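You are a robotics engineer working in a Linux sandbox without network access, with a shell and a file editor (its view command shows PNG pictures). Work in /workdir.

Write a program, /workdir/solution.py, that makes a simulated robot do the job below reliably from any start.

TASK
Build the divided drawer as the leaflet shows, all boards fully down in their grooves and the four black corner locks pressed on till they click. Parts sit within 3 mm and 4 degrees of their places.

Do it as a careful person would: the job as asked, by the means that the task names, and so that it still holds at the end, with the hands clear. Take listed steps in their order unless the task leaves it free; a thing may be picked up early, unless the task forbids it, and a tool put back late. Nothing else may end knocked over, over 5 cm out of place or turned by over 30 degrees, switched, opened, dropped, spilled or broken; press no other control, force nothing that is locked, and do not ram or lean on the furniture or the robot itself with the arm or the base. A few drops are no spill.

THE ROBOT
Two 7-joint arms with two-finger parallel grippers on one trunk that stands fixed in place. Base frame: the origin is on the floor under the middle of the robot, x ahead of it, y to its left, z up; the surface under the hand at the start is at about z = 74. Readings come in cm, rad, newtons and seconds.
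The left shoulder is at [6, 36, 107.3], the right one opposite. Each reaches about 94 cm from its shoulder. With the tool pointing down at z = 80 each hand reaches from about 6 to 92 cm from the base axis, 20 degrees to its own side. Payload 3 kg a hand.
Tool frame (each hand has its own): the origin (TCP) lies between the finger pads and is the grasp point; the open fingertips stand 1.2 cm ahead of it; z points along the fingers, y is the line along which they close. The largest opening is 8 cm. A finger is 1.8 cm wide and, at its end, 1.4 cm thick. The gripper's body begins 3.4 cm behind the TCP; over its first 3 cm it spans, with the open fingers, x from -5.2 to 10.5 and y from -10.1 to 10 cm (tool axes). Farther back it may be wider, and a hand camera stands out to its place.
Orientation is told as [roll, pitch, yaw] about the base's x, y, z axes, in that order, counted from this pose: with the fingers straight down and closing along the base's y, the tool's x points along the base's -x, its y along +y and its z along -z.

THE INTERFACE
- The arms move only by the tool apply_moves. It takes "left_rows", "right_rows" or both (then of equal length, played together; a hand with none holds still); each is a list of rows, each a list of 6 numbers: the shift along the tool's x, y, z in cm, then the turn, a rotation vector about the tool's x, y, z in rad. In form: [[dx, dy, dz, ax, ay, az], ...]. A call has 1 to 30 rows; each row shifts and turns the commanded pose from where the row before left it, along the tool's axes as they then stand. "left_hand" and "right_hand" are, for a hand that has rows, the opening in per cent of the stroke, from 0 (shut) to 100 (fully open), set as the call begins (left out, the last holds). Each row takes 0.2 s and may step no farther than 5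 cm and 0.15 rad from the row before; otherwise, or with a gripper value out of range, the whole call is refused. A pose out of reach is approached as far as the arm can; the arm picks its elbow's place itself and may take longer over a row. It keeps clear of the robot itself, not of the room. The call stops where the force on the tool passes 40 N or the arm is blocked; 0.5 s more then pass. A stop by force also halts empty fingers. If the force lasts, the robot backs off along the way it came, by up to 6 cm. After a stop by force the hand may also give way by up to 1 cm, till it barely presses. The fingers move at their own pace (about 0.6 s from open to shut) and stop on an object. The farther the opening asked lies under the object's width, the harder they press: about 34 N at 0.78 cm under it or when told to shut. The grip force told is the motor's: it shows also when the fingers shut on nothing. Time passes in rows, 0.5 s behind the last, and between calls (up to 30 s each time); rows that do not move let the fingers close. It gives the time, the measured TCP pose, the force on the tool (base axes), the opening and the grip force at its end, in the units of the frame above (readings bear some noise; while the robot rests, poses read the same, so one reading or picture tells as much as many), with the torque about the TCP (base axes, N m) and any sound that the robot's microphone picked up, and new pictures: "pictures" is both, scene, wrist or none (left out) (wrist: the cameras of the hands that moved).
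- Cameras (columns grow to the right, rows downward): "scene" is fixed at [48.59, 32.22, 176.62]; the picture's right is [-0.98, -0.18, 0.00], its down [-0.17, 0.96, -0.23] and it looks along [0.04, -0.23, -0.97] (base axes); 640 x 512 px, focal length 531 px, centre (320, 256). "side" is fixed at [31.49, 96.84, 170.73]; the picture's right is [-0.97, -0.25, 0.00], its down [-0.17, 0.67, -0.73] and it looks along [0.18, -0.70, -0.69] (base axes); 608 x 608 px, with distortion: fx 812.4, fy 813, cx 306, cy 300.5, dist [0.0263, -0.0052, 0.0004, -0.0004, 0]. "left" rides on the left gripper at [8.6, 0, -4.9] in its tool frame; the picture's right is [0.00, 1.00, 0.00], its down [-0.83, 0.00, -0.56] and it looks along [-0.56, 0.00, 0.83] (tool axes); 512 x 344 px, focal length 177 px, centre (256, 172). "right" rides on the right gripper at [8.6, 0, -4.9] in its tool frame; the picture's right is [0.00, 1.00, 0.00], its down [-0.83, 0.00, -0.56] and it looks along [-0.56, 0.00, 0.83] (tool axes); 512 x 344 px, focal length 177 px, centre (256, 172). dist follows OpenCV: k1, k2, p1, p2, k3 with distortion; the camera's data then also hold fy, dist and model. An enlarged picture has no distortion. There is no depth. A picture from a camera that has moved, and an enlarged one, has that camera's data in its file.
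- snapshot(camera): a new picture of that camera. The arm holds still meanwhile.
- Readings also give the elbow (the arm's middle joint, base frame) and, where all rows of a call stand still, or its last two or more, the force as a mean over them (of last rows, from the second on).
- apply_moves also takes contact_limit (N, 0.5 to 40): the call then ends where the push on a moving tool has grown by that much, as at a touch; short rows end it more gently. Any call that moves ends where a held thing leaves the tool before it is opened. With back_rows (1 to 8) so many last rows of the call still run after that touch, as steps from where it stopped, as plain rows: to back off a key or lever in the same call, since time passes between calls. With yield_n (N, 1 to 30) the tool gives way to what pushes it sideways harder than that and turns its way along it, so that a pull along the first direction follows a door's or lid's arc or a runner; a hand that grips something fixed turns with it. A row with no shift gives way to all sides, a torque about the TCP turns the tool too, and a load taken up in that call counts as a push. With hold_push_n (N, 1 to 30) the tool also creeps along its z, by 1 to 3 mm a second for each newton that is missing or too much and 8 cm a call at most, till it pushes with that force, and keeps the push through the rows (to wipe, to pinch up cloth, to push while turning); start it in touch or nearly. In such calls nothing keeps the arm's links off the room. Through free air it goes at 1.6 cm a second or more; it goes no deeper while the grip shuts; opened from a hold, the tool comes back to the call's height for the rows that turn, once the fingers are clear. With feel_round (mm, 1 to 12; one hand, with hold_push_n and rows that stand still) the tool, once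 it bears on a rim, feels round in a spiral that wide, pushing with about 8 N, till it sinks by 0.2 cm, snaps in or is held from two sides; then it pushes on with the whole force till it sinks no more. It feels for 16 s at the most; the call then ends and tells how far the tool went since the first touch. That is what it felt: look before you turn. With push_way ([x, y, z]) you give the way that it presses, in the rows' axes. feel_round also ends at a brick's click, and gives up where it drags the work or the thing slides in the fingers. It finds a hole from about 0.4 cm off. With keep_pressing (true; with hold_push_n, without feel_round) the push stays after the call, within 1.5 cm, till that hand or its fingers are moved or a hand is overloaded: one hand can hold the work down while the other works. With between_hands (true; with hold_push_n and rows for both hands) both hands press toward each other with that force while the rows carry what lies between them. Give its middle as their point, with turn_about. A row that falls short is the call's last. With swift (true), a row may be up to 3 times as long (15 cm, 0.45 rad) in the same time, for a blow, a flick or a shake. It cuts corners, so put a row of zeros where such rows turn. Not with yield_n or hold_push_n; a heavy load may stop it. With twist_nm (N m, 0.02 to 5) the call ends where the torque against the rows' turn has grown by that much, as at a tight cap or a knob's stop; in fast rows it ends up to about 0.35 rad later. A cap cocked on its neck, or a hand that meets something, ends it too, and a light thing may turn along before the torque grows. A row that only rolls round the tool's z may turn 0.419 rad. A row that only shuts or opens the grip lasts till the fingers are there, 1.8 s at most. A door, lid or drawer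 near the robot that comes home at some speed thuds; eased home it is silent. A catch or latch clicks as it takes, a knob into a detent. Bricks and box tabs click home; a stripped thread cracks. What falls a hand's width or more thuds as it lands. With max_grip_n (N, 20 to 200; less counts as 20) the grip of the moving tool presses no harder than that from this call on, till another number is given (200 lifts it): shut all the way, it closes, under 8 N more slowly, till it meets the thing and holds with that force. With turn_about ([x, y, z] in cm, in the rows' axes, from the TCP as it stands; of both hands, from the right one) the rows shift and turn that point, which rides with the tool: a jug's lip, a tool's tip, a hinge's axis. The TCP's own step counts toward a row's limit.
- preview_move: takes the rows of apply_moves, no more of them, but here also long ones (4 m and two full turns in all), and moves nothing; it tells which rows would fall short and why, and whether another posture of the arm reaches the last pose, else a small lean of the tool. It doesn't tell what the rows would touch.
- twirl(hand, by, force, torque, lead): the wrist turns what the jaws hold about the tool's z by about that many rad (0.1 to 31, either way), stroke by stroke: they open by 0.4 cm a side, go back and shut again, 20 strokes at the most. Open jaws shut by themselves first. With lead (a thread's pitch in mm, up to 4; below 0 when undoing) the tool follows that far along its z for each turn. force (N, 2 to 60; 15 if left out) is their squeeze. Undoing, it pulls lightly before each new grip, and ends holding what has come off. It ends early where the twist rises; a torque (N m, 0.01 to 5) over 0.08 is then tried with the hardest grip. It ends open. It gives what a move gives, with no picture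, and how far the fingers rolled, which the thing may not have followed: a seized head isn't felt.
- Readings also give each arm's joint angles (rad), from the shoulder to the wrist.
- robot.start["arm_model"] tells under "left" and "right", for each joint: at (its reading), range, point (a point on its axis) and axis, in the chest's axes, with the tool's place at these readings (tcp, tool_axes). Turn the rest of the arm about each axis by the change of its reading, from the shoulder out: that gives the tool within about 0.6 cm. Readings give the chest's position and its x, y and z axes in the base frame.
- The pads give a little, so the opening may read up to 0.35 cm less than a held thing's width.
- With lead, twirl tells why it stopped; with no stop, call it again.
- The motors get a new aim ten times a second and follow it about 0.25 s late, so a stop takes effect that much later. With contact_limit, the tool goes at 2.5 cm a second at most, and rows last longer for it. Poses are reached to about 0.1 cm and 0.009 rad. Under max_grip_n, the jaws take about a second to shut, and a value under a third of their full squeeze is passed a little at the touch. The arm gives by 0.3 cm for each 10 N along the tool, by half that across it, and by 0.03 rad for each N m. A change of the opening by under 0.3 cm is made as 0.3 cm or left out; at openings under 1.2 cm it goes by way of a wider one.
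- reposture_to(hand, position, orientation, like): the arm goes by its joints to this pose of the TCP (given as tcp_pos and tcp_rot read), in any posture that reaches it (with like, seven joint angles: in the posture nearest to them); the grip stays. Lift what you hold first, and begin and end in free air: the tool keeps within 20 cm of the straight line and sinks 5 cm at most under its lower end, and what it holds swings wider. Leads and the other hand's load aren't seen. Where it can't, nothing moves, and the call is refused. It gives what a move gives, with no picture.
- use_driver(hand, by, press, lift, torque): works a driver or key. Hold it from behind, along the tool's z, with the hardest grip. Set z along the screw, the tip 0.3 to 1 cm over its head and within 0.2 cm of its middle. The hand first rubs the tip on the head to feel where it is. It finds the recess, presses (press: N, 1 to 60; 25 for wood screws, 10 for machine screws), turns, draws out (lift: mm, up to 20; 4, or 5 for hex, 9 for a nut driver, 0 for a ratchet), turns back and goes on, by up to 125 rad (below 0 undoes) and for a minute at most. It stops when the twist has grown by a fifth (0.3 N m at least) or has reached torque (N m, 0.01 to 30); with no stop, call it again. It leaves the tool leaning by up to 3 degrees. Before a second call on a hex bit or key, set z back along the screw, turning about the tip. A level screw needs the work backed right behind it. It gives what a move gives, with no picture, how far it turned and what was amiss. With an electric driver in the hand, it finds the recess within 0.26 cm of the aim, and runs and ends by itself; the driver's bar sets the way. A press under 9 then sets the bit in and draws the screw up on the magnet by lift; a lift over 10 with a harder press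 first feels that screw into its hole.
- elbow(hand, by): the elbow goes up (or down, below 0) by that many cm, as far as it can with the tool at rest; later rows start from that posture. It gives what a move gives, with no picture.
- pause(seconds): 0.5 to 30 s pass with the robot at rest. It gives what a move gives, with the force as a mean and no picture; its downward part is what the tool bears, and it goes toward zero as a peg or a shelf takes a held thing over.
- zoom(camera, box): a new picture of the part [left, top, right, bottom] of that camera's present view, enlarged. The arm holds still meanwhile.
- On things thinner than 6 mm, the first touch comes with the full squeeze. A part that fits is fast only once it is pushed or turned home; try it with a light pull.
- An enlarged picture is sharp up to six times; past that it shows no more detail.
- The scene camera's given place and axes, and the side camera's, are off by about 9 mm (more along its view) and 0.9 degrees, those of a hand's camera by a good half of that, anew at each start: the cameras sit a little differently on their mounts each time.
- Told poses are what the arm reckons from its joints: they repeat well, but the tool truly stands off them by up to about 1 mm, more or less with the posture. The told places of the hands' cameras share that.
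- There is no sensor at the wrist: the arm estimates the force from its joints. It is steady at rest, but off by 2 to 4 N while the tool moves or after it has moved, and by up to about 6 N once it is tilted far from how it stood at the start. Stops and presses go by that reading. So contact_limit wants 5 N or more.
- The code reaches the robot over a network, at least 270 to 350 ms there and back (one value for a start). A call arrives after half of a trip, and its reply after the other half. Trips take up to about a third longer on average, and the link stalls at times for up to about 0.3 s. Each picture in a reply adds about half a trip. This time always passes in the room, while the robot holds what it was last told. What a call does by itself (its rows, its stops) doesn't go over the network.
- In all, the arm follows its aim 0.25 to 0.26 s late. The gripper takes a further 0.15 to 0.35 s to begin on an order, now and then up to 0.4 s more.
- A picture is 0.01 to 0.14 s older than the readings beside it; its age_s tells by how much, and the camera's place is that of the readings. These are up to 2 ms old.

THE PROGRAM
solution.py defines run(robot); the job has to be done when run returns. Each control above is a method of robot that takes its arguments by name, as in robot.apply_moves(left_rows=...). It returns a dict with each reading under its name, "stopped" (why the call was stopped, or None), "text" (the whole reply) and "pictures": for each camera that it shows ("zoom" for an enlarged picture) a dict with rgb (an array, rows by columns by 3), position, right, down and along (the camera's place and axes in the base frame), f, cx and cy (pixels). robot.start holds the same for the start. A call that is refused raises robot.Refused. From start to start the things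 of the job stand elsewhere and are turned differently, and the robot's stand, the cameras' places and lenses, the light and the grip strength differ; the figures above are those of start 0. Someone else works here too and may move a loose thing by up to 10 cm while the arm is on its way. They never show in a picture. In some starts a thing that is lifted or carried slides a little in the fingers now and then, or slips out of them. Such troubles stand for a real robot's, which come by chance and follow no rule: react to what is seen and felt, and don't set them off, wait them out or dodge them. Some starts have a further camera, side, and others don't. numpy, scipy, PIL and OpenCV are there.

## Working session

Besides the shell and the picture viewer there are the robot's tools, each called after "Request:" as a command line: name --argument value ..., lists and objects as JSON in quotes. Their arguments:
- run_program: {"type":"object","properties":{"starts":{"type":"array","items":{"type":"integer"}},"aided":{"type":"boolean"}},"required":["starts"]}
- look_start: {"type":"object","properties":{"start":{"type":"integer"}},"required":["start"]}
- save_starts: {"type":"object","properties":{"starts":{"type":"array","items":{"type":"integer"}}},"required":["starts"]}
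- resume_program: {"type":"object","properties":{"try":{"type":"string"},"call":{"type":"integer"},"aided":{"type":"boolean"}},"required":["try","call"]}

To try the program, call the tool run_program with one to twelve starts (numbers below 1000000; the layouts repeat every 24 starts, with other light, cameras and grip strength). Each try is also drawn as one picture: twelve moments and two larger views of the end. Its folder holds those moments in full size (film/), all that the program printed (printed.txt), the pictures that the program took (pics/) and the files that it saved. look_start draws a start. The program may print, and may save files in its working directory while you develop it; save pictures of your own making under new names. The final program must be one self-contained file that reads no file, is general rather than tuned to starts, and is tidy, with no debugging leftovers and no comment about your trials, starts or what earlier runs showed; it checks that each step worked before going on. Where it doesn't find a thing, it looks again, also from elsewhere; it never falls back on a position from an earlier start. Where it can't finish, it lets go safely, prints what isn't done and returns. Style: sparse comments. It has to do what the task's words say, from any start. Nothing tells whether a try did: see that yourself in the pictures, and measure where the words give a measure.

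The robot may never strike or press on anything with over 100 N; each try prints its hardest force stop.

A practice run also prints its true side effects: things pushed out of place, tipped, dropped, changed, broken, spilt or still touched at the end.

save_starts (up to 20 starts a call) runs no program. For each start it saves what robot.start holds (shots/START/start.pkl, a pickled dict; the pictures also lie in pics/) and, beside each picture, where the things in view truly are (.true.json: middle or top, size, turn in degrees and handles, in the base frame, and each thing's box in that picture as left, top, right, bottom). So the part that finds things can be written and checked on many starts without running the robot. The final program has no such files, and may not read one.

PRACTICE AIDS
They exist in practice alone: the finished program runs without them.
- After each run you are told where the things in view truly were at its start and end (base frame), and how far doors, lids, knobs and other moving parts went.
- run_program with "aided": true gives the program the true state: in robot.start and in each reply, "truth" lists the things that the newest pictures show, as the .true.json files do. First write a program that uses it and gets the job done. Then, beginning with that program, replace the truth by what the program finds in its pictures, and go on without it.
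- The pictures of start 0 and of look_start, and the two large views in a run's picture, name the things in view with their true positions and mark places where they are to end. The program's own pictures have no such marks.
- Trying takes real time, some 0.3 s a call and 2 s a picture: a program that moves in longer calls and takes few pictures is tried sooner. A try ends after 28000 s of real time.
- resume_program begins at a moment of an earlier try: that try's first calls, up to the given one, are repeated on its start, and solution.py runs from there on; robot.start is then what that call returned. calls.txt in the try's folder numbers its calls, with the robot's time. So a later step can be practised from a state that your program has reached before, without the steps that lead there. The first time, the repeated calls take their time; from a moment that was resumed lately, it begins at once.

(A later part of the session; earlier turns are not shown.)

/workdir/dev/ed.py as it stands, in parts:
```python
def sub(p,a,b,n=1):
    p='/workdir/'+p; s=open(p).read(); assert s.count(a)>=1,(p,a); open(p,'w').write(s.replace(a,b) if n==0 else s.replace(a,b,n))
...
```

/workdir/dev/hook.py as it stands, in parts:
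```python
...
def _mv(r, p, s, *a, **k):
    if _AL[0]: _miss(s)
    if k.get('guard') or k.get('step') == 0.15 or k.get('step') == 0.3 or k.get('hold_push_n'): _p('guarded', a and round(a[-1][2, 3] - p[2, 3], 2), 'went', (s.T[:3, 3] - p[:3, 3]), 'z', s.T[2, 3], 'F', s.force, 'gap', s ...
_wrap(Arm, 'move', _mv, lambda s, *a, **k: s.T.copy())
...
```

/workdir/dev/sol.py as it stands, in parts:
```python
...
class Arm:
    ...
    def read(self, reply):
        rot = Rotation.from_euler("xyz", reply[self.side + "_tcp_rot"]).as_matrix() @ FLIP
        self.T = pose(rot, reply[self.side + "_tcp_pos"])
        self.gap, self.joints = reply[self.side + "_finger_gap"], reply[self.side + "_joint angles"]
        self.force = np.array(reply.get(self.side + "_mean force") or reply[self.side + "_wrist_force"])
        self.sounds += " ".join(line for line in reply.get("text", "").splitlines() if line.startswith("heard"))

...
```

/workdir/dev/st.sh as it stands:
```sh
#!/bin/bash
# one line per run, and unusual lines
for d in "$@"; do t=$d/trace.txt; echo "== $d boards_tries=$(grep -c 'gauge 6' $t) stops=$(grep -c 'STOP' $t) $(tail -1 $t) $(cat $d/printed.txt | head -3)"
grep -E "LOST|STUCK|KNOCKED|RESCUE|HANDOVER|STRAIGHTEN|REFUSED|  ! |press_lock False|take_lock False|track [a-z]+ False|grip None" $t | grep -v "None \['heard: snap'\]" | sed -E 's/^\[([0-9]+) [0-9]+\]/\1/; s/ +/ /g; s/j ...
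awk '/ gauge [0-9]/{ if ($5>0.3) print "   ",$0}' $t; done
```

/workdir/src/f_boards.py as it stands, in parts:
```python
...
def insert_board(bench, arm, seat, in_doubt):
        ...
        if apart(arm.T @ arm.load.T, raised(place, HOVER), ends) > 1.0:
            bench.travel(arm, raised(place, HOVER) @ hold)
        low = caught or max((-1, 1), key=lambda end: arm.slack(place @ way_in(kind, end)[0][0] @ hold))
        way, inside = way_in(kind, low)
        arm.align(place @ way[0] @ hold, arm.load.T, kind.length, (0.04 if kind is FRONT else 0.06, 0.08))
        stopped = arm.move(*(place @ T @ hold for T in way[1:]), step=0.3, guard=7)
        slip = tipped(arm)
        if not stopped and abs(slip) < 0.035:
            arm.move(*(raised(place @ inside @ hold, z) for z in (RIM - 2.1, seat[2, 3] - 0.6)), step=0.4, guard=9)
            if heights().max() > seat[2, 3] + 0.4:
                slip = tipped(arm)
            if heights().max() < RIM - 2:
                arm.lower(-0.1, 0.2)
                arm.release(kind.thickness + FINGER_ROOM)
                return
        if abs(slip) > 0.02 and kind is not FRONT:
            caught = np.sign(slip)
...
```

Request:
run_program --starts '[120,121,122,123,124,125,126,127]' --aided true

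```text
start 120: the program ran to its end; ended at 709 s after 303 calls; force stops 0; side effects: none; picture: runs/033_start120/film.png
truly, at the start (base frame, cm): drawer front middle [51.5, 36.1, 77.6], turned 180.0 degrees; drawer back middle [51.5, 30.4, 77.2], turned 180.0 degrees; long divider middle [51.5, 26.7, 76.8], turned 0.0 degrees; long divider middle [51.5, 23.3, 76.8], turned 0.0 degrees; long divider middle [51.3, -15.5, 76.8], turned 6.0 degrees; short divider middle [51.7, -19.0, 76.8], turned 6.0 degrees; short divider middle [52.0, -22.4, 76.8], turned 6.0 degrees; short divider middle [52.4, -25.9, 76.8], turned 6.0 degrees; corner lock middle [69.2, -13.0, 74.6], turned 16.0 degrees; corner lock middle [60.4, -32.3, 74.6], turned -37.0 degrees; corner lock middle [71.3, -28.8, 74.6], turned -132.0 degrees; wide board holder middle [51.5, 29.2, 74.9], turned -90.0 degrees; narrow board holder middle [51.9, -20.7, 74.9], turned -84.0 degrees; drawer base middle [53.3, 3.6, 77.4], turned -90.0 degrees; blue valve middle [63.0, -38.5, 76.7], turned -90.0 degrees; drawer leaflet middle [85.9, 3.2, 87.3], turned -99.0 degrees
truly, at the end (base frame, cm): drawer front middle [39.5, 3.6, 77.1], turned -89.0 degrees; drawer back middle [64.6, 3.8, 77.5], turned -89.0 degrees; long divider middle [52.8, 3.7, 77.1], turned 91.0 degrees; long divider middle [47.2, 3.7, 77.1], turned -89.0 degrees; long divider middle [58.4, 3.8, 77.1], turned 91.0 degrees; short divider middle [52.7, 10.3, 77.1], turned 1.0 degrees; short divider middle [52.8, -2.9, 77.1], turned 1.0 degrees; short divider middle [52.8, 3.7, 77.1], turned 1.0 degrees; corner lock middle [64.7, -10.1, 80.9], turned -8.0 degrees; corner lock middle [42.1, -10.2, 80.9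], turned -175.0 degrees; corner lock middle [41.8, 17.4, 80.9], turned -29.0 degrees; corner lock middle [64.4, 17.9, 80.9], turned -23.0 degrees
truly, parts that move: jack crank turns from 0 (shut) to 5400 (open) degrees: -0 at the start, -0 to -0 on the way, -0 at the end

start 121: the program ran to its end; ended at 714 s after 303 calls; force stops 0; side effects: none; picture: runs/033_start121/film.png
truly, at the start (base frame, cm): drawer front middle [65.6, 36.4, 77.6], turned -180.0 degrees; drawer back middle [65.6, 30.8, 77.2], turned -180.0 degrees; long divider middle [65.6, 27.1, 76.8], turned 0.0 degrees; long divider middle [65.6, 23.7, 76.8], turned 0.0 degrees; long divider middle [61.8, -15.4, 76.8], turned -4.0 degrees; short divider middle [61.6, -18.9, 76.8], turned -4.0 degrees; short divider middle [61.4, -22.4, 76.8], turned -4.0 degrees; short divider middle [61.2, -25.9, 76.8], turned -4.0 degrees; corner lock middle [44.5, -23.5, 74.6], turned -20.0 degrees; corner lock middle [74.0, -31.7, 74.6], turned 89.0 degrees; corner lock middle [80.9, -17.4, 74.6], turned -122.0 degrees; corner lock middle [84.9, -11.0, 74.6], turned 97.0 degrees; narrow board holder middle [61.5, -20.7, 74.9], turned -94.0 degrees; wide board holder middle [65.6, 29.6, 74.9], turned -90.0 degrees; blue valve middle [73.0, -38.5, 76.7], turned -90.0 degrees; drawer base middle [63.3, 3.6, 77.4], turned -90.0 degrees
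truly, at the end (base frame, cm): drawer front middle [49.5, 3.6, 77.1], turned -90.0 degrees; drawer back middle [74.5, 3.7, 77.5], turned -90.0 degrees; long divider middle [62.7, 3.7, 77.1], turned 90.0 degrees; long divider middle [57.1, 3.7, 77.1], turned -90.0 degrees; long divider middle [68.3, 3.7, 77.1], turned -90.0 degrees; short divider middle [62.8, 10.3, 77.1], turned 0.0 degrees; short divider middle [62.7, -2.9, 77.1], turned 0.0 degrees; short divider middle [62.7, 3.7, 77.1], turned 0.0 degrees; corner lock middle [74.5, 17.6, 80.9], turned -31.0 degrees; corner lock middle [74.4, -10.4, 80.9], turned -19.0 degrees; corner lock middle [51.9, 17.5, 80.9], turned -168.0 degrees; corner lock middle [51.8, -10.1, 80.9], turned 71.0 degrees
truly, parts that move: jack crank turns from 0 (shut) to 5400 (open) degrees: -0 at the start, -0 to -0 on the way, -0 at the end

start 122: the program ran to its end; ended at 649 s after 287 calls; force stops 0; side effects: none; picture: runs/033_start122/film.png
truly, at the start (base frame, cm): drawer front middle [52.5, 34.7, 77.6], turned -179.0 degrees; drawer back middle [52.5, 29.1, 77.2], turned -179.0 degrees; long divider middle [52.6, 25.4, 76.8], turned 1.0 degrees; long divider middle [52.6, 22.0, 76.8], turned 1.0 degrees; long divider middle [51.5, -15.8, 76.8], turned -2.0 degrees; short divider middle [51.4, -19.3, 76.8], turned -2.0 degrees; short divider middle [51.3, -22.8, 76.8], turned -2.0 degrees; short divider middle [51.2, -26.3, 76.8], turned -2.0 degrees; corner lock middle [34.7, -20.8, 74.6], turned -47.0 degrees; corner lock middle [73.1, -22.0, 74.6], turned 87.0 degrees; corner lock middle [71.3, -27.7, 74.6], turned -36.0 degrees; corner lock middle [67.9, -20.9, 74.6], turned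 -29.0 degrees; wide board holder middle [52.5, 27.9, 74.9], turned -89.0 degrees; narrow board holder middle [51.3, -21.1, 74.9], turned -92.0 degrees; drawer base middle [53.3, 3.6, 77.4], turned -90.0 degrees; blue valve middle [63.0, -38.5, 76.7], turned -90.0 degrees
truly, at the end (base frame, cm): drawer front middle [39.5, 3.6, 77.1], turned -90.0 degrees; drawer back middle [64.5, 3.7, 77.5], turned -90.0 degrees; long divider middle [58.2, 3.7, 77.1], turned 90.0 degrees; long divider middle [52.6, 3.6, 77.1], turned -90.0 degrees; long divider middle [47.0, 3.6, 77.1], turned -90.0 degrees; short divider middle [52.7, -2.9, 77.1], turned 0.0 degrees; short divider middle [52.6, 3.7, 77.1], turned 0.0 degrees; short divider middle [52.6, 10.2, 77.1], turned 0.0 degrees; corner lock middle [64.5, -10.3, 80.9], turned -142.0 degrees; corner lock middle [41.9, -10.2, 80.9], turned -122.0 degrees; corner lock middle [41.8, 17.4, 80.9], turned 0.0 degrees; corner lock middle [64.4, 17.7, 80.9], turned -179.0 degrees
truly, parts that move: jack crank turns from 0 (shut) to 5400 (open) degrees: -0 at the start, -0 to -0 on the way, -0 at the end

start 123: the program ran to its end; ended at 668 s after 299 calls; force stops 1, the hardest at 40 N; side effects: none; picture: runs/033_start123/film.png
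truly, at the start (base frame, cm): drawer front middle [44.0, -0.3, 77.6], turned -180.0 degrees; drawer back middle [44.0, -5.9, 77.2], turned -180.0 degrees; long divider middle [44.0, -9.6, 76.8], turned 0.0 degrees; long divider middle [44.0, -13.0, 76.8], turned 0.0 degrees; long divider middle [46.5, -51.4, 76.8], turned 0.0 degrees; short divider middle [46.5, -54.9, 76.8], turned 0.0 degrees; short divider middle [46.5, -58.4, 76.8], turned 0.0 degrees; short divider middle [46.5, -61.9, 76.8], turned 0.0 degrees; corner lock middle [28.4, -52.4, 74.6], turned 29.0 degrees; corner lock middle [36.7, -68.0, 74.6], turned -113.0 degrees; corner lock middle [29.4, -37.1, 74.6], turned -32.0 degrees; corner lock middle [68.6, -56.6, 74.6], turned 15.0 degrees; wide board holder middle [44.0, -7.1, 74.9], turned -90.0 degrees; drawer leaflet middle [75.3, -25.9, 87.3], turned -85.0 degrees; narrow board holder middle [46.5, -56.7, 74.9], turned -90.0 degrees; blue valve middle [58.0, -73.5, 76.7], turned -90.0 degrees
truly, at the end (base frame, cm): drawer front middle [34.6, -31.1, 77.1], turned -90.0 degrees; drawer back middle [59.7, -31.0, 77.5], turned -90.0 degrees; long divider middle [47.8, -31.1, 77.1], turned 90.0 degrees; long divider middle [42.2, -31.1, 77.1], turned 90.0 degrees; long divider middle [53.4, -31.0, 77.1], turned 90.0 degrees; short divider middle [47.8, -24.4, 77.1], turned 0.0 degrees; short divider middle [47.8, -37.7, 77.1], turned 0.0 degrees; short divider middle [47.8, -31.0, 77.1], turned 0.0 degrees; corner lock middle [59.6, -45.1, 80.9], turned 40.0 degrees; corner lock middle [37.0, -44.9, 80.9], turned 133.0 degrees; corner lock middle [37.0, -17.3, 80.9], turned 58.0 degrees; corner lock middle [59.6, -17.1, 80.9], turned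 86.0 degrees
truly, parts that move: jack crank turns from 0 (shut) to 5400 (open) degrees: -0 at the start, -0 to -0 on the way, -0 at the end

start 124: the program ran to its end; ended at 716 s after 312 calls; force stops 0; side effects: none; picture: runs/033_start124/film.png
truly, at the start (base frame, cm): drawer front middle [48.1, -9.9, 77.6], turned -179.0 degrees; drawer back middle [48.2, -15.5, 77.2], turned -179.0 degrees; long divider middle [48.3, -19.2, 76.8], turned 1.0 degrees; long divider middle [48.4, -22.6, 76.8], turned 1.0 degrees; long divider middle [47.1, -61.2, 76.8], turned -4.0 degrees; short divider middle [46.9, -64.7, 76.8], turned -4.0 degrees; short divider middle [46.7, -68.2, 76.8], turned -4.0 degrees; short divider middle [46.5, -71.7, 76.8], turned -4.0 degrees; corner lock middle [31.5, -73.5, 74.6], turned -13.0 degrees; corner lock middle [64.2, -65.7, 74.6], turned 115.0 degrees; corner lock middle [30.7, -43.9, 74.6], turned 0.0 degrees; corner lock middle [65.2, -49.1, 74.6], turned -162.0 degrees; wide board holder middle [48.2, -16.7, 74.9], turned -89.0 degrees; drawer base middle [48.3, -41.4, 77.4], turned -90.0 degrees; narrow board holder middle [46.8, -66.4, 74.9], turned -94.0 degrees; drawer leaflet middle [80.8, -34.6, 87.3], turned -82.0 degrees
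truly, at the end (base frame, cm): drawer front middle [34.6, -41.3, 77.1], turned -90.0 degrees; drawer back middle [59.7, -41.3, 77.5], turned -90.0 degrees; long divider middle [47.8, -41.2, 77.1], turned 90.0 degrees; long divider middle [42.2, -41.2, 77.1], turned 90.0 degrees; long divider middle [53.4, -41.2, 77.1], turned 90.0 degrees; short divider middle [47.7, -34.7, 77.1], turned 0.0 degrees; short divider middle [47.8, -47.9, 77.1], turned 0.0 degrees; short divider middle [47.7, -41.3, 77.1], turned 0.0 degrees; corner lock middle [37.1, -55.1, 80.9], turned -93.0 degrees; corner lock middle [59.7, -55.2, 80.9], turned 139.0 degrees; corner lock middle [59.6, -27.2, 80.9], turned 113.0 degrees; corner lock middle [37.0, -27.5, 80.9], turned -90.0 degrees

start 125: the program ran to its end; ended at 705 s after 286 calls; force stops 0; side effects: none; picture: runs/033_start125/film.png
truly, at the start (base frame, cm): drawer front middle [54.7, 25.6, 77.6], turned -180.0 degrees; drawer back middle [54.8, 20.0, 77.2], turned -180.0 degrees; long divider middle [54.8, 16.3, 76.8], turned 0.0 degrees; long divider middle [54.8, 12.9, 76.8], turned 0.0 degrees; long divider middle [49.5, -25.0, 76.8], turned -1.0 degrees; short divider middle [49.4, -28.5, 76.8], turned -1.0 degrees; short divider middle [49.4, -32.0, 76.8], turned -1.0 degrees; short divider middle [49.4, -35.5, 76.8], turned -1.0 degrees; corner lock middle [35.1, -8.7, 74.6], turned 48.0 degrees; corner lock middle [69.4, -28.3, 74.6], turned 87.0 degrees; corner lock middle [34.6, -38.2, 74.6], turned 61.0 degrees; corner lock middle [37.2, -17.1, 74.6], turned -139.0 degrees; narrow board holder middle [49.4, -30.3, 74.9], turned -91.0 degrees; wide board holder middle [54.8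, 18.8, 74.9], turned -90.0 degrees; blue valve middle [63.0, -48.5, 76.7], turned -90.0 degrees; red valve middle [71.0, -48.5, 76.7], turned -90.0 degrees
truly, at the end (base frame, cm): drawer front middle [39.6, -6.3, 77.1], turned -90.0 degrees; drawer back middle [64.7, -6.2, 77.5], turned -90.0 degrees; long divider middle [52.9, -6.2, 77.1], turned -90.0 degrees; long divider middle [47.3, -6.2, 77.1], turned -90.0 degrees; long divider middle [58.5, -6.2, 77.1], turned -90.0 degrees; short divider middle [52.9, 0.4, 77.1], turned 0.0 degrees; short divider middle [52.8, -12.9, 77.1], turned 0.0 degrees; short divider middle [52.8, -6.2, 77.1], turned 0.0 degrees; corner lock middle [42.0, 7.5, 80.9], turned -43.0 degrees; corner lock middle [64.7, -20.2, 80.9], turned 52.0 degrees; corner lock middle [64.6, 7.8, 80.9], turned 158.0 degrees; corner lock middle [42.1, -20.1, 80.9], turned -36.0 degrees
truly, parts that move: jack crank turns from 0 (shut) to 5400 (open) degrees: -0 at the start, -0 to -0 on the way, -0 at the end

start 126: the program ran to its end; ended at 800 s after 333 calls; force stops 1, the hardest at 40 N; side effects: none; picture: runs/033_start126/film.png
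truly, at the start (base frame, cm): drawer front middle [49.3, 0.7, 77.6], turned -177.0 degrees; drawer back middle [49.6, -4.9, 77.2], turned -177.0 degrees; long divider middle [49.8, -8.6, 76.8], turned 3.0 degrees; long divider middle [50.0, -12.0, 76.8], turned 3.0 degrees; long divider middle [47.4, -51.0, 76.8], turned -2.0 degrees; short divider middle [47.3, -54.5, 76.8], turned -2.0 degrees; short divider middle [47.2, -58.0, 76.8], turned -2.0 degrees; short divider middle [47.1, -61.5, 76.8], turned -2.0 degrees; corner lock middle [30.2, -40.3, 74.6], turned -29.0 degrees; corner lock middle [35.4, -67.2, 74.6], turned -49.0 degrees; corner lock middle [31.9, -55.6, 74.6], turned -50.0 degrees; corner lock middle [63.6, -65.6, 74.6], turned -161.0 degrees; narrow board holder middle [47.2, -56.2, 74.9], turned -92.0 degrees; wide board holder middle [49.7, -6.1, 74.9], turned -87.0 degrees; drawer base middle [48.3, -31.4, 77.4], turned -90.0 degrees; blue valve middle [58.0, -73.5, 76.7], turned -90.0 degrees
truly, at the end (base frame, cm): drawer front middle [34.7, -31.2, 77.1], turned -90.0 degrees; drawer back middle [59.8, -31.1, 77.5], turned -90.0 degrees; long divider middle [53.6, -31.1, 77.1], turned 90.0 degrees; long divider middle [48.0, -31.1, 77.1], turned 90.0 degrees; long divider middle [42.4, -31.2, 77.1], turned 90.0 degrees; short divider middle [47.9, -24.5, 77.1], turned 0.0 degrees; short divider middle [48.0, -37.8, 77.1], turned 0.0 degrees; short divider middle [48.0, -31.1, 77.1], turned 0.0 degrees; corner lock middle [37.2, -17.4, 80.9], turned 62.0 degrees; corner lock middle [37.2, -45.0, 80.9], turned -138.0 degrees; corner lock middle [59.8, -45.1, 80.9], turned -46.0 degrees; corner lock middle [59.8, -17.1, 80.9],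 turned -116.0 degrees
truly, parts that move: jack crank turns from 0 (shut) to 5400 (open) degrees: -0 at the start, -0 to -0 on the way, -0 at the end

start 127: the program ran to its end; ended at 646 s after 276 calls; force stops 0; side effects: none; picture: runs/033_start127/film.png
truly, at the start (base frame, cm): drawer front middle [50.6, 29.8, 77.6], turned 180.0 degrees; drawer back middle [50.5, 24.2, 77.2], turned 180.0 degrees; long divider middle [50.5, 20.5, 76.8], turned 0.0 degrees; long divider middle [50.5, 17.1, 76.8], turned 0.0 degrees; long divider middle [46.5, -21.4, 76.8], turned 0.0 degrees; short divider middle [46.5, -24.9, 76.8], turned 0.0 degrees; short divider middle [46.5, -28.4, 76.8], turned 0.0 degrees; short divider middle [46.5, -31.9, 76.8], turned 0.0 degrees; corner lock middle [31.9, -31.5, 74.6], turned -46.0 degrees; corner lock middle [31.2, -25.9, 74.6], turned 135.0 degrees; corner lock middle [31.7, -36.4, 74.6], turned -82.0 degrees; corner lock middle [64.5, -30.0, 74.6], turned -155.0 degrees; narrow board holder middle [46.5, -26.6, 74.9], turned -90.0 degrees; blue valve middle [58.0, -43.5, 76.7], turned -90.0 degrees; red valve middle [66.0, -43.5, 76.7], turned -90.0 degrees; drawer leaflet middle [78.8, -9.3, 87.3], turned -93.0 degrees
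truly, at the end (base frame, cm): drawer front middle [34.5, -1.5, 77.1], turned -90.0 degrees; drawer back middle [59.5, -1.5, 77.5], turned -90.0 degrees; long divider middle [47.7, -1.5, 77.1], turned -90.0 degrees; long divider middle [42.1, -1.5, 77.1], turned -90.0 degrees; long divider middle [53.3, -1.4, 77.1], turned 90.0 degrees; short divider middle [47.7, 5.2, 77.1], turned 0.0 degrees; short divider middle [47.6, -8.1, 77.1], turned 0.0 degrees; short divider middle [47.7, -1.5, 77.1], turned 0.0 degrees; corner lock middle [59.5, -15.5, 80.9], turned 164.0 degrees; corner lock middle [59.5, 12.5, 80.9], turned 106.0 degrees; corner lock middle [36.9, -15.2, 80.9], turned 153.0 degrees; corner lock middle [36.9, 12.4, 80.9], turned 139.0 degrees
truly, parts that move: jack crank turns from 0 (shut) to 5400 (open) degrees: -0 at the start, -0 to -0 on the way, -0 at the end
```

```bash
cd /workdir; dev/st.sh runs/033_*; for s in 123 126; do grep -B7 -A2 "passed its limit" runs/033_start$s/trace.txt | cut -c1-150; grep -B30 "passed its limit" runs/033_start$s/trace.txt | grep "PLAN lock" | tail -1 | cut -c1-200; done
```

```text
== runs/033_start120 boards_tries=1 stops=13 [303 104] END 
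== runs/033_start121 boards_tries=1 stops=11 [303 91] END 
80 ! apply_moves stopped in row 6 (left hand): the held thing left the tool; the commanded pose is now the measured one [] {'left_wrist_force': [-2.1, 1.4, -2.8]}
80 LOST long divider (65.57,27.18,77.04,0.37) lower g
89 RESCUE left hold [ 4.7 -0. 3.6] z [ 0.2 -0. -0.98] tool z [ 0.2 0.01 -0.98] lean 0.0 open 2.4 cost 0.9
278 ! apply_moves stopped in row 8 (right hand): the force on the tool changed by as much as was asked; the commanded pose now lies on the row's line, as far along as the
== runs/033_start122 boards_tries=0 stops=13 [287 84] END 
186 take_lock False 3.8
== runs/033_start123 boards_tries=2 stops=14 [299 133] END 
174 ! apply_moves stopped in row 13 (right hand): the force on the tool passed its limit at 40 N (the readings are from after the stop); the commanded pose is now the mea
    [30 32] gauge 2 0.39 [ 0.087 -0.073 -0.027  0.    -0.027 -0.   ] 0.68
== runs/033_start124 boards_tries=2 stops=13 [312 119] END 
270 ! apply_moves stopped in row 8 (right hand): the force on the tool changed by as much as was asked; the commanded pose now lies on the row's line, as far along as the
    [29 33] gauge 2 0.67 [ 0.27   0.01   0.114  0.    -0.039 -0.001] 0.71
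    [66 40] gauge 2 0.48 [ 0.097 -0.051  0.133  0.    -0.026 -0.001] 0.72
== runs/033_start125 boards_tries=0 stops=13 [286 146] END 
== runs/033_start126 boards_tries=1 stops=12 [333 151] END 
32 ! apply_moves stopped in row 16 (right hand): the force on the tool passed its limit at 40 N (the readings are from after the stop); the commanded pose is now the meas
86 ! apply_moves stopped in row 15 (right hand): the held thing left the tool; the commanded pose is now the measured one [] {'right_wrist_force': [2.1, 1.5, -1.6]}
86 LOST long divider (47.55,-31.01,82.58,89.12) travel g
95 RESCUE left hold [ 6. -0.1 2.3] z [-0.25 -0.97 0. ] tool z [-0.05 -0.02 -1. ] lean False open 6.4 cost 10.0
113 HANDOVER right hold [-4.7 0. 3.1] z [-0.2 0. -0.98] at (46.72,-29.98,87.44,30.00) z [ 0.13 -0.72 -0.69] [-0.52 0.5 -0.69] cost 1.8
== runs/033_start127 boards_tries=0 stops=12 [276 89] END 
[164 55] grip [-4.112 -0.     1.92 ] gap 0.6
[168 56] gauge 2 0.07 [ 0.029 -0.054  0.015  0.     0.001 -0.   ] 0.78
[168 56] track drawer True [ 0.01  -0.029 -0.003  0.003  0.001  0.001] 1.0
[168 56] pic 19 track
[170 56] align 0.52 23/-3,4 8/-13,-9 3/-1,3 slack 18.0
[171 56] guarded -3.13 went [-0.11 -0.03 -3.1 ] z 82.23 F [2.61 1.12 1.53] gap 0.6 
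[173 57] gauge 2 0.04 [ 0.028  0.006  0.011  0.     0.    -0.001] 0.79
[174 57]   ! apply_moves stopped in row 13 (right hand): the force on the tool passed its limit at 40 N (the readings are from after the stop); the co
[174 57] guarded -4.83 went [ 0.2   0.05 -4.21] z 78.02 F [ 0.8 -0.2  2.8] gap 0.6 STOP
[178 57] INSPECT short divider down
[20 31] grip [1.58  0.    5.582] gap 1.8
[24 32] gauge 2 0.07 [ 0.056 -0.003  0.013 -0.    -0.001 -0.003] 0.71
[24 32] track drawer True [ 0.002 -0.013  0.031 -0.    -0.    -0.001] 0.95
[24 32] pic 4 track
[28 32] align 0.51 6/-21,-11 6/-11,-1 -3/2,-16 6/11,-7 0/-3,4 slack 4.0
[29 32] guarded -2.25 went [ 0.01 -0.02 -2.25] z 83.9 F [ 1.97  0.83 -2.31] gap 1.8 
[31 33] gauge 2 0.06 [-0.025  0.002  0.033  0.     0.002  0.001] 0.69
[32 33]   ! apply_moves stopped in row 16 (right hand): the force on the tool passed its limit at 40 N (the readings are from after the stop); the com
[32 33] guarded -5.7 went [ 0.13 -0.01 -5.1 ] z 78.8 F [ 1.2  0.6 -3.1] gap 1.8 STOP
[36 33] INSPECT front down
```

```bash
cd /workdir; for s in 120 121 122 123 124 125 126 127; do grep -B2 "press_lock True" runs/033_start$s/trace.txt | grep guarded | sed -E 's/.*guarded (\S+) went \[(.*)\] z.*F \[(.*)\].*/\1 w \2 F \3/' | tr -s ' ' | paste -sd'|' | cut -c1-400; done | head -5; grep -B12 "take_lock False" runs/033_start122/trace.txt | cut -c1-190; grep -h "fit_lock" runs/03[23]_*/trace.txt | awk '{print $(NF-1)}' | sort -n | tr '\n' ' '
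```

```text
-0.25 w -0.01 0. -0.15 F -7.82 8.79 23.98|0.72 w 0. 0. 0. F -3.73 3.06 11.77|-0.25 w -0.01 0.01 -0.11 F -8.3 -11.08 24.28|0.73 w 0. 0. 0. F -1.92 -3.48 12.6 |-0.25 w -0.03 0.04 -0.22 F -3.55 -6.09 19.28|0.58 w 0. 0. 0. F -2.21 -1.38 8.75|-0.25 w -0.01 -0.02 -0.11 F -4.14 -3.49 12.46|0.37 w 0. 0. -0.01 F -0.76 -0.69 0.36
-0.25 w -0.03 0. -0.13 F -8.77 -3.95 20.64|0.62 w 0.01 0. 0. F -1.64 -0.35 9.42|-0.25 w 0.01 -0.02 -0.12 F -7.33 3.7 21.1 |0.63 w 0.01 0. -0.01 F -1.43 1.98 8.39|-1.6 w 0.01 -0.01 -1.36 F 0.1 -1. -2. |0.0 w 0.01 0.01 0.01 F -0.83 -1.47 -2.62|-0.25 w -0.05 -0.04 -0.11 F -5.04 -4.61 20.77|0.62 w 0.01 0. 0. F -2.59 -1.31 4.32
-0.25 w -0.05 0.03 -0.07 F -5.04 6.99 18.91|0.57 w 0.01 0. 0.01 F 0.46 2.16 7.69|-0.25 w -0.04 -0.01 -0.1 F -6.42 2.3 16.36|0.49 w 0. -0.01 0. F -2.22 0.89 6.76|-0.25 w -0.03 -0.05 -0.12 F -2.08 -5.09 15.56|0.47 w 0. 0. 0. F 0.6 -0.32 6.49|-0.25 w -0.05 -0.02 -0.1 F -4.65 -0.64 12. |0.36 w 0. 0. 0. F -4.38 1.12 0.77
-0.25 w -0.03 -0.02 -0.09 F -5.33 -4.99 24.13|0.72 w 0.01 0. 0.01 F 0.99 -1.07 5.45|-0.25 w -0.03 0.04 -0.14 F 0.89 -0.18 14.24|0.43 w 0. 0. 0. F 2.65 -0.59 1.79|-0.25 w 0.03 0.01 -0.22 F -3.04 1.71 20.07|0.6 w -0.01 -0.01 0. F 2.49 1.03 5.87|-0.25 w -0.04 0.01 -0.18 F -1.3 -3.86 20.25|0.61 w 0.01 0. 0. F 0.67 -0.64 1.79
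-0.25 w -0.03 0.01 -0.17 F -1.06 3.79 17.37|0.52 w 0. 0. 0.01 F -0.45 0.26 2.65|-0.25 w 0.02 0.02 -0.12 F -4.1 3.19 20.87|0.63 w 0. -0.01 0. F -0.05 3.82 7.26|-1.6 w 0. 0.01 -1.39 F -1.2 -0.3 2.7|0.08 w 0.02 -0.01 0.09 F 0.91 0.06 -2.49|-0.25 w -0.03 0.03 -0.13 F -8.62 -2.96 25.86|0.78 w 0.01 0. 0. F -2.51 -0.81 9.34
[173 53] pic 19 lock
[174 53] fit_lock [ 72.897 -21.795  74.   ] 0.65 (73.11,-21.90,74.00,0.00)
[174 53] pic 20 lock
[175 53] fit_lock [ 34.647 -20.545  74.   ] 0.64 (34.76,-20.67,74.00,0.00)
[175 53] pic 21 lock
[176 53] fit_lock [ 71.147 -27.545  74.   ] 0.65 (71.28,-27.65,74.00,0.00)
[176 53] pic 22 lock
[176 61] PLAN lock left (34.76,-20.67,74.00,0.00) grasp (34.92,-20.67,75.53,180.00) tilt 0.2 stud (11.8, -14.05) (64.39,-10.48,81.71,66.00) slack 11.8 4.7 cost 1.5
[181 62] fit_lock [ 34.763 -20.669  74.001] 0.53 (34.68,-20.83,74.00,0.00)
[181 62] pic 23 lock
[182 62] align 0.22 0/0,0 slack 11.9
[183 62] guarded -2.25 went [-0.07 -0.02 -2.25] z 75.53 F [-1.26  0.9   0.3 ] gap 3.8 
[186 62] take_lock False 3.8
0.0 0.43 0.47 0.47 0.48 0.5 0.5 0.52 0.53 0.53 0.53 0.53 0.53 0.53 0.53 0.54 0.54 0.54 0.55 0.55 0.55 0.55 0.55 0.55 0.55 0.56 0.56 0.56 0.57 0.57 0.58 0.58 0.58 0.58 0.58 0.59 0.59 0.59 0.59 0.6 0.6 0.6 0.6 0.6 0.61 0.61 0.61 0.61 0.61 0.62 0.62 0.62 0.62 0.62 0.62 0.63 0.63 0.63 0.63 0.63 0.63 0.63 0.63 0.63 0.63 0.63 0.63 0.63 0.63 0.63 0.63 0.63 0.63 0.63 0.63 0.63 0.64 0.64 0.64 0.64 0.64 0.64 0.64 0.64 0.64 0.64 0.64 0.64 0.64 0.64 0.64 0.65 0.65 0.65 0.65 0.65 0.65 0.65 0.65 0.65 0.65 0.65 0.65 0.65 0.65 0.65 0.65 0.65 0.65 0.65 0.66 0.66 0.67 0.67 0.68 0.69 0.7 0.71 
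```

```bash
cd /workdir; python3 - <<'E'
import pickle,numpy as np
L=pickle.load(open('runs/033_start122/log.pkl','rb'))
for i,p in enumerate(L):
    if 176<=p['call']<=200:
        tr=p['truth']; tr=tr['things'] if isinstance(tr,dict) else tr or []
        print(p['call'],p['cam'],[(t['centre'],t['tilt']) for t in tr if 'lock' in t['name']])
exec(open('dev/ed.py').read())
sub('src/f_boards.py',"seat[2, 3] - 0.6)), step=0.4, guard=9)","seat[2, 3] - 0.6)), step=0.25, guard=9)")
sub('dev/hook.py'," or k.get('step') == 0.3","")
sub('dev/hook.py',"or k.get('hold_push_n')","or k.get('opening') == 0")
sub('dev/hook.py',"a and round(a[-1][2, 3] - p[2, 3], 2)","len(a) and round(a[-1][2, 3] - p[2, 3], 2)")
E
grep -A14 "take_lock False" runs/033_start122/trace.txt | grep -v " pic " | cut -c1-170; sed -n '183,186p' runs/033_start122/calls.txt;  grep -E "^\[(7[0-9]|8[01]) " runs/033_start121/trace.txt | cut -c1-150
```

```text
176 scene [([34.7, -20.8, 74.6], 0), ([73.1, -22.0, 74.6], 0), ([71.3, -27.7, 74.6], 0), ([67.9, -20.9, 74.6], 0)]
180 left [([34.7, -20.8, 74.6], 0), ([73.1, -22.0, 74.6], 0), ([71.3, -27.7, 74.6], 0), ([67.9, -20.9, 74.6], 0)]
181 left [([34.7, -20.8, 74.6], 0), ([73.1, -22.0, 74.6], 0), ([71.3, -27.7, 74.6], 0), ([67.9, -20.9, 74.6], 0)]
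189 scene [([37.4, -27.5, 74.6], 0), ([73.1, -22.0, 74.6], 0), ([71.3, -27.7, 74.6], 0), ([67.9, -20.9, 74.6], 0)]
190 scene [([37.4, -27.5, 74.6], 0), ([73.1, -22.0, 74.6], 0), ([71.3, -27.7, 74.6], 0), ([67.9, -20.9, 74.6], 0)]
191 scene [([37.4, -27.5, 74.6], 0), ([73.1, -22.0, 74.6], 0), ([71.3, -27.7, 74.6], 0), ([67.9, -20.9, 74.6], 0)]
192 scene [([37.4, -27.5, 74.6], 0), ([73.1, -22.0, 74.6], 0), ([71.3, -27.7, 74.6], 0), ([67.9, -20.9, 74.6], 0)]
193 scene [([37.4, -27.5, 74.6], 0), ([73.1, -22.0, 74.6], 0), ([71.3, -27.7, 74.6], 0), ([67.9, -20.9, 74.6], 0)]
197 left [([37.4, -27.5, 74.6], 0), ([73.1, -22.0, 74.6], 0), ([71.3, -27.7, 74.6], 0), ([67.9, -20.9, 74.6], 0)]
198 left [([37.4, -27.5, 74.6], 0), ([73.1, -22.0, 74.6], 0), ([71.3, -27.7, 74.6], 0), ([67.9, -20.9, 74.6], 0)]
[186 62] take_lock False 3.8
[189 62] spots scene [[67.6, -20.5], [72.9, -21.8], [71.1, -27.5], [37.4, -27.0], [38.6, 4.2], [23.6, 15.5], [42.4, 18.7], [21.9, 8.5], [20.6, 20.5], [40.4, 21.2]]
[190 62] fit_lock [ 67.647 -20.545  74.   ] 0.65 (67.83,-20.83,74.00,0.00)
[191 62] fit_lock [ 72.897 -21.795  74.   ] 0.65 (73.11,-21.90,74.00,0.00)
[192 62] fit_lock [ 71.147 -27.545  74.   ] 0.65 (71.28,-27.65,74.00,0.00)
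[193 63] fit_lock [ 37.397 -27.045  74.   ] 0.65 (37.46,-27.35,74.00,0.00)
[193 69] PLAN lock left (37.46,-27.35,74.00,0.00) grasp (37.61,-27.42,75.53,156.00) tilt 0.2 stud (11.8, -14.05) (64.39,-10.48,81.71,66.00) slack 5.7 4.7 cost 1.4
[198 70] fit_lock [ 37.462 -27.353  74.001] 0.53 (37.38,-27.47,74.00,-0.00)
[199 70] align 0.59 2/-6,-6 slack 5.9
[200 70] guarded -2.14 went [ 0.   -0.01 -2.12] z 75.55 F [-1.7  -1.17 -0.7 ] gap 3.8 
183 419.2 s apply_moves
184 420.8 s apply_moves
185 422.5 s apply_moves
186 424.3 s apply_moves
[70 38] guarded -4.76 went [ 0.02 -0.05 -4.14] z 78.37 F [0.5 3.4 0.1] gap 0.6 STOP
[74 38] INSPECT long divider down
[74 38] PLAN long divider left holder slot [ 0.   -2.55] hold [-4.7   0.    3.55] tilt 0.2 camx -1 slack 20.4 15.3 cost 1.1
[76 38] track holder True [-0.002 -0.023  0.007 -0.002  0.001 -0.   ] 0.92
[76 38] pic 9 track
[77 38] align 0.67 5/1,7 slack 20.8
[78 38] guarded -2.95 went [ 0.06  0.   -2.9 ] z 78.16 F [-1.12  2.75  0.84] gap 1.91 
[79 38] grip [-5.324 -0.     2.6  ] gap 0.6
[80 38]   ! apply_moves stopped in row 6 (left hand): the held thing left the tool; the commanded pose is now the measured one [] {'left_wrist_force':
[80 38] LOST long divider (65.57,27.18,77.04,0.37) lower g
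```

```bash
cd /workdir; cat dev/drop.py; cat dev/lockoff.py
```

```text
# ======================= deliberate drops
import random
_RND = random.Random()
_ins = insert_board
def insert_board(bench, arm, seat, in_doubt):
    n = len(bench.drawer.parts)
    if 'plan' not in _DROP:
        _RND.seed(str(bench.robot.start['left_tcp_pos']) + SALT); _DROP['plan'] = set(_RND.sample(AMONG, NDROP))
    if n in _DROP['plan'] and not in_doubt:
        _DROP['plan'].discard(n)
        goal = bench.drawer.T @ levelled(seat, HOVER) @ inv(arm.load.T); bench.use(arm)
        way = bench.route(arm, arm.T, goal, arm.skin())[1]; load = arm.load
        rows = arm.rows(way, 3.0); k = min(len(rows), _RND.randint(2, len(rows) + 1)); more = _RND.randint(0, 3)
        if MODE == 'gap':
            rows = arm.rows(way, 1.0); ys = [abs((inv(bench.drawer.T) @ T @ load.T)[1, 3]) for T in arm.steps([arm.T, *way], 1.0)]
            lim = _RND.uniform(15, 19.5); k = max(6, next(i for i, y in enumerate(ys) if y < lim)); more = 0
        for i in range(0, k, 30): arm.read(bench.robot.apply_moves(**{arm.side + '_rows': rows[i:min(k, i + 30)]}))
        arm.read(bench.robot.apply_moves(**{arm.side + '_rows': rows[k:k + more] + [[0.0] * 6], arm.side + '_hand': 100 * (arm.gap + 1.0) / 8}))
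        arm.load = None; arm.lower(-3, 1.5); arm.move(opening=0); _p('drop at', k, 'of', len(rows)); _DROP['now'] = 1
        try: raise Lost(load.kind, raised(arm.T, -3) @ load.T)
        finally: _DROP['now'] = 0
    return _ins(bench, arm, seat, in_doubt)
def fit_locks(bench): pass
SALT, NDROP, MODE, AMONG = 'b', 4, 'gap', [0, 1, 2, 3, 4, 5, 6, 7]

# ======================= deliberate offsets of the lock
import random
SEATS[:] = SEATS[:1]
_RND = random.Random(3); _OFF = {}
def gauge_lock(load, views):
    if load not in _OFF:
        a, r = _RND.uniform(0, 6.28), (0.15, 0.25, 0.35, 0.5)[len(_OFF) % 4]; _OFF[load] = 1; _p('OFFSET', r, round(a, 1))
        return load.T @ planar(r * np.cos(a), r * np.sin(a))
    return load.T
_wrap(Arm, 'move', lambda r, p, s, *a, **k: 'feel_round' in k and _p('feel', r, [l for l in _LAST[0]['text'].splitlines() if 'felt' in l or 'feel' in l or 'heard' in l or 'sank' in l]))
```

```bash
cd /workdir && ls && cat dev/build.sh && ls runs | tail -20 && wc -l src/* && cat dev/drop.py
```

```text
__pycache__
dev
dump.py
pics
runs
shots
solution.py
src
start0
#!/bin/bash
cd /workdir; cat src/*.py > dev/sol.py; cp dev/sol.py solution.py; for f in "$@"; do cat dev/$f >> solution.py; done; python3 -m py_compile solution.py && wc -l solution.py
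030_start82
030_start84
031_start104
031_start107
031_start113
031_start94
032_start90
032_start91
032_start92
032_start93
032_start94
032_start95
033_start120
033_start121
033_start122
033_start123
033_start124
033_start125
033_start126
033_start127
    96 src/a_geom.py
   186 src/b_shapes.py
   357 src/c_vision.py
   185 src/d_arm.py
   301 src/e_bench.py
   310 src/f_boards.py
   537 src/g_fallen.py
   377 src/h_locks.py
    22 src/i_run.py
  2371 total

# ======================= deliberate drops
import random
_RND = random.Random()
_ins = insert_board
def insert_board(bench, arm, seat, in_doubt):
    n = len(bench.drawer.parts)
    if 'plan' not in _DROP:
        _RND.seed(str(bench.robot.start['left_tcp_pos']) + SALT); _DROP['plan'] = set(_RND.sample(AMONG, NDROP))
    if n in _DROP['plan'] and not in_doubt:
        _DROP['plan'].discard(n)
        goal = bench.drawer.T @ levelled(seat, HOVER) @ inv(arm.load.T); bench.use(arm)
        way = bench.route(arm, arm.T, goal, arm.skin())[1]; load = arm.load
        rows = arm.rows(way, 3.0); k = min(len(rows), _RND.randint(2, len(rows) + 1)); more = _RND.randint(0, 3)
        if MODE == 'gap':
            rows = arm.rows(way, 1.0); ys = [abs((inv(bench.drawer.T) @ T @ load.T)[1, 3]) for T in arm.steps([arm.T, *way], 1.0)]
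            lim = _RND.uniform(15, 19.5); k = max(6, next(i for i, y in enumerate(ys) if y < lim)); more = 0
        for i in range(0, k, 30): arm.read(bench.robot.apply_moves(**{arm.side + '_rows': rows[i:min(k, i + 30)]}))
        arm.read(bench.robot.apply_moves(**{arm.side + '_rows': rows[k:k + more] + [[0.0] * 6], arm.side + '_hand': 100 * (arm.gap + 1.0) / 8}))
        arm.load = None; arm.lower(-3, 1.5); arm.move(opening=0); _p('drop at', k, 'of', len(rows)); _DROP['now'] = 1
        try: raise Lost(load.kind, raised(arm.T, -3) @ load.T)
        finally: _DROP['now'] = 0
    return _ins(bench, arm, seat, in_doubt)
def fit_locks(bench): pass
SALT, NDROP, MODE, AMONG = 'b', 4, 'gap', [0, 1, 2, 3, 4, 5, 6, 7]
```

```bash
cd /workdir && sed -i "s/^SALT, NDROP, MODE, AMONG = .*/SALT, NDROP, MODE, AMONG = 'c', 3, 'route', [0, 1, 2, 3, 4, 5, 6, 7]/" dev/drop.py && dev/build.sh hook.py drop.py && cat dev/st.sh dev/sum.sh
```

```text
2534 solution.py
#!/bin/bash
# one line per run, and unusual lines
for d in "$@"; do t=$d/trace.txt; echo "== $d boards_tries=$(grep -c 'gauge 6' $t) stops=$(grep -c 'STOP' $t) $(tail -1 $t) $(cat $d/printed.txt | head -3)"
grep -E "LOST|STUCK|KNOCKED|RESCUE|HANDOVER|STRAIGHTEN|REFUSED|  ! |press_lock False|take_lock False|track [a-z]+ False|grip None" $t | grep -v "None \['heard: snap'\]" | sed -E 's/^\[([0-9]+) [0-9]+\]/\1/; s/ +/ /g; s/joints.*//' | cut -c1-170
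awk '/ gauge [0-9]/{ if ($5>0.3) print "   ",$0}' $t; done
#!/bin/bash
# key lines of traces
for d in "$@"; do echo "== $d"; grep -E "drop at|DROPPED|LOST|STUCK|fallen_pose|truth|KNOCKED|RESCUE|taken |HANDOVER|handed|preview|INSPECT|STRAIGHTEN|  ! |pic [0-9]+ fallen|press_lock|take_lock" $d/trace.txt | grep -v "drop at" | sed -E 's/^\[([0-9]+) [0-9]+\]/\1/; s/ +/ /g; s/joints.*//' | cut -c1-190; done
```

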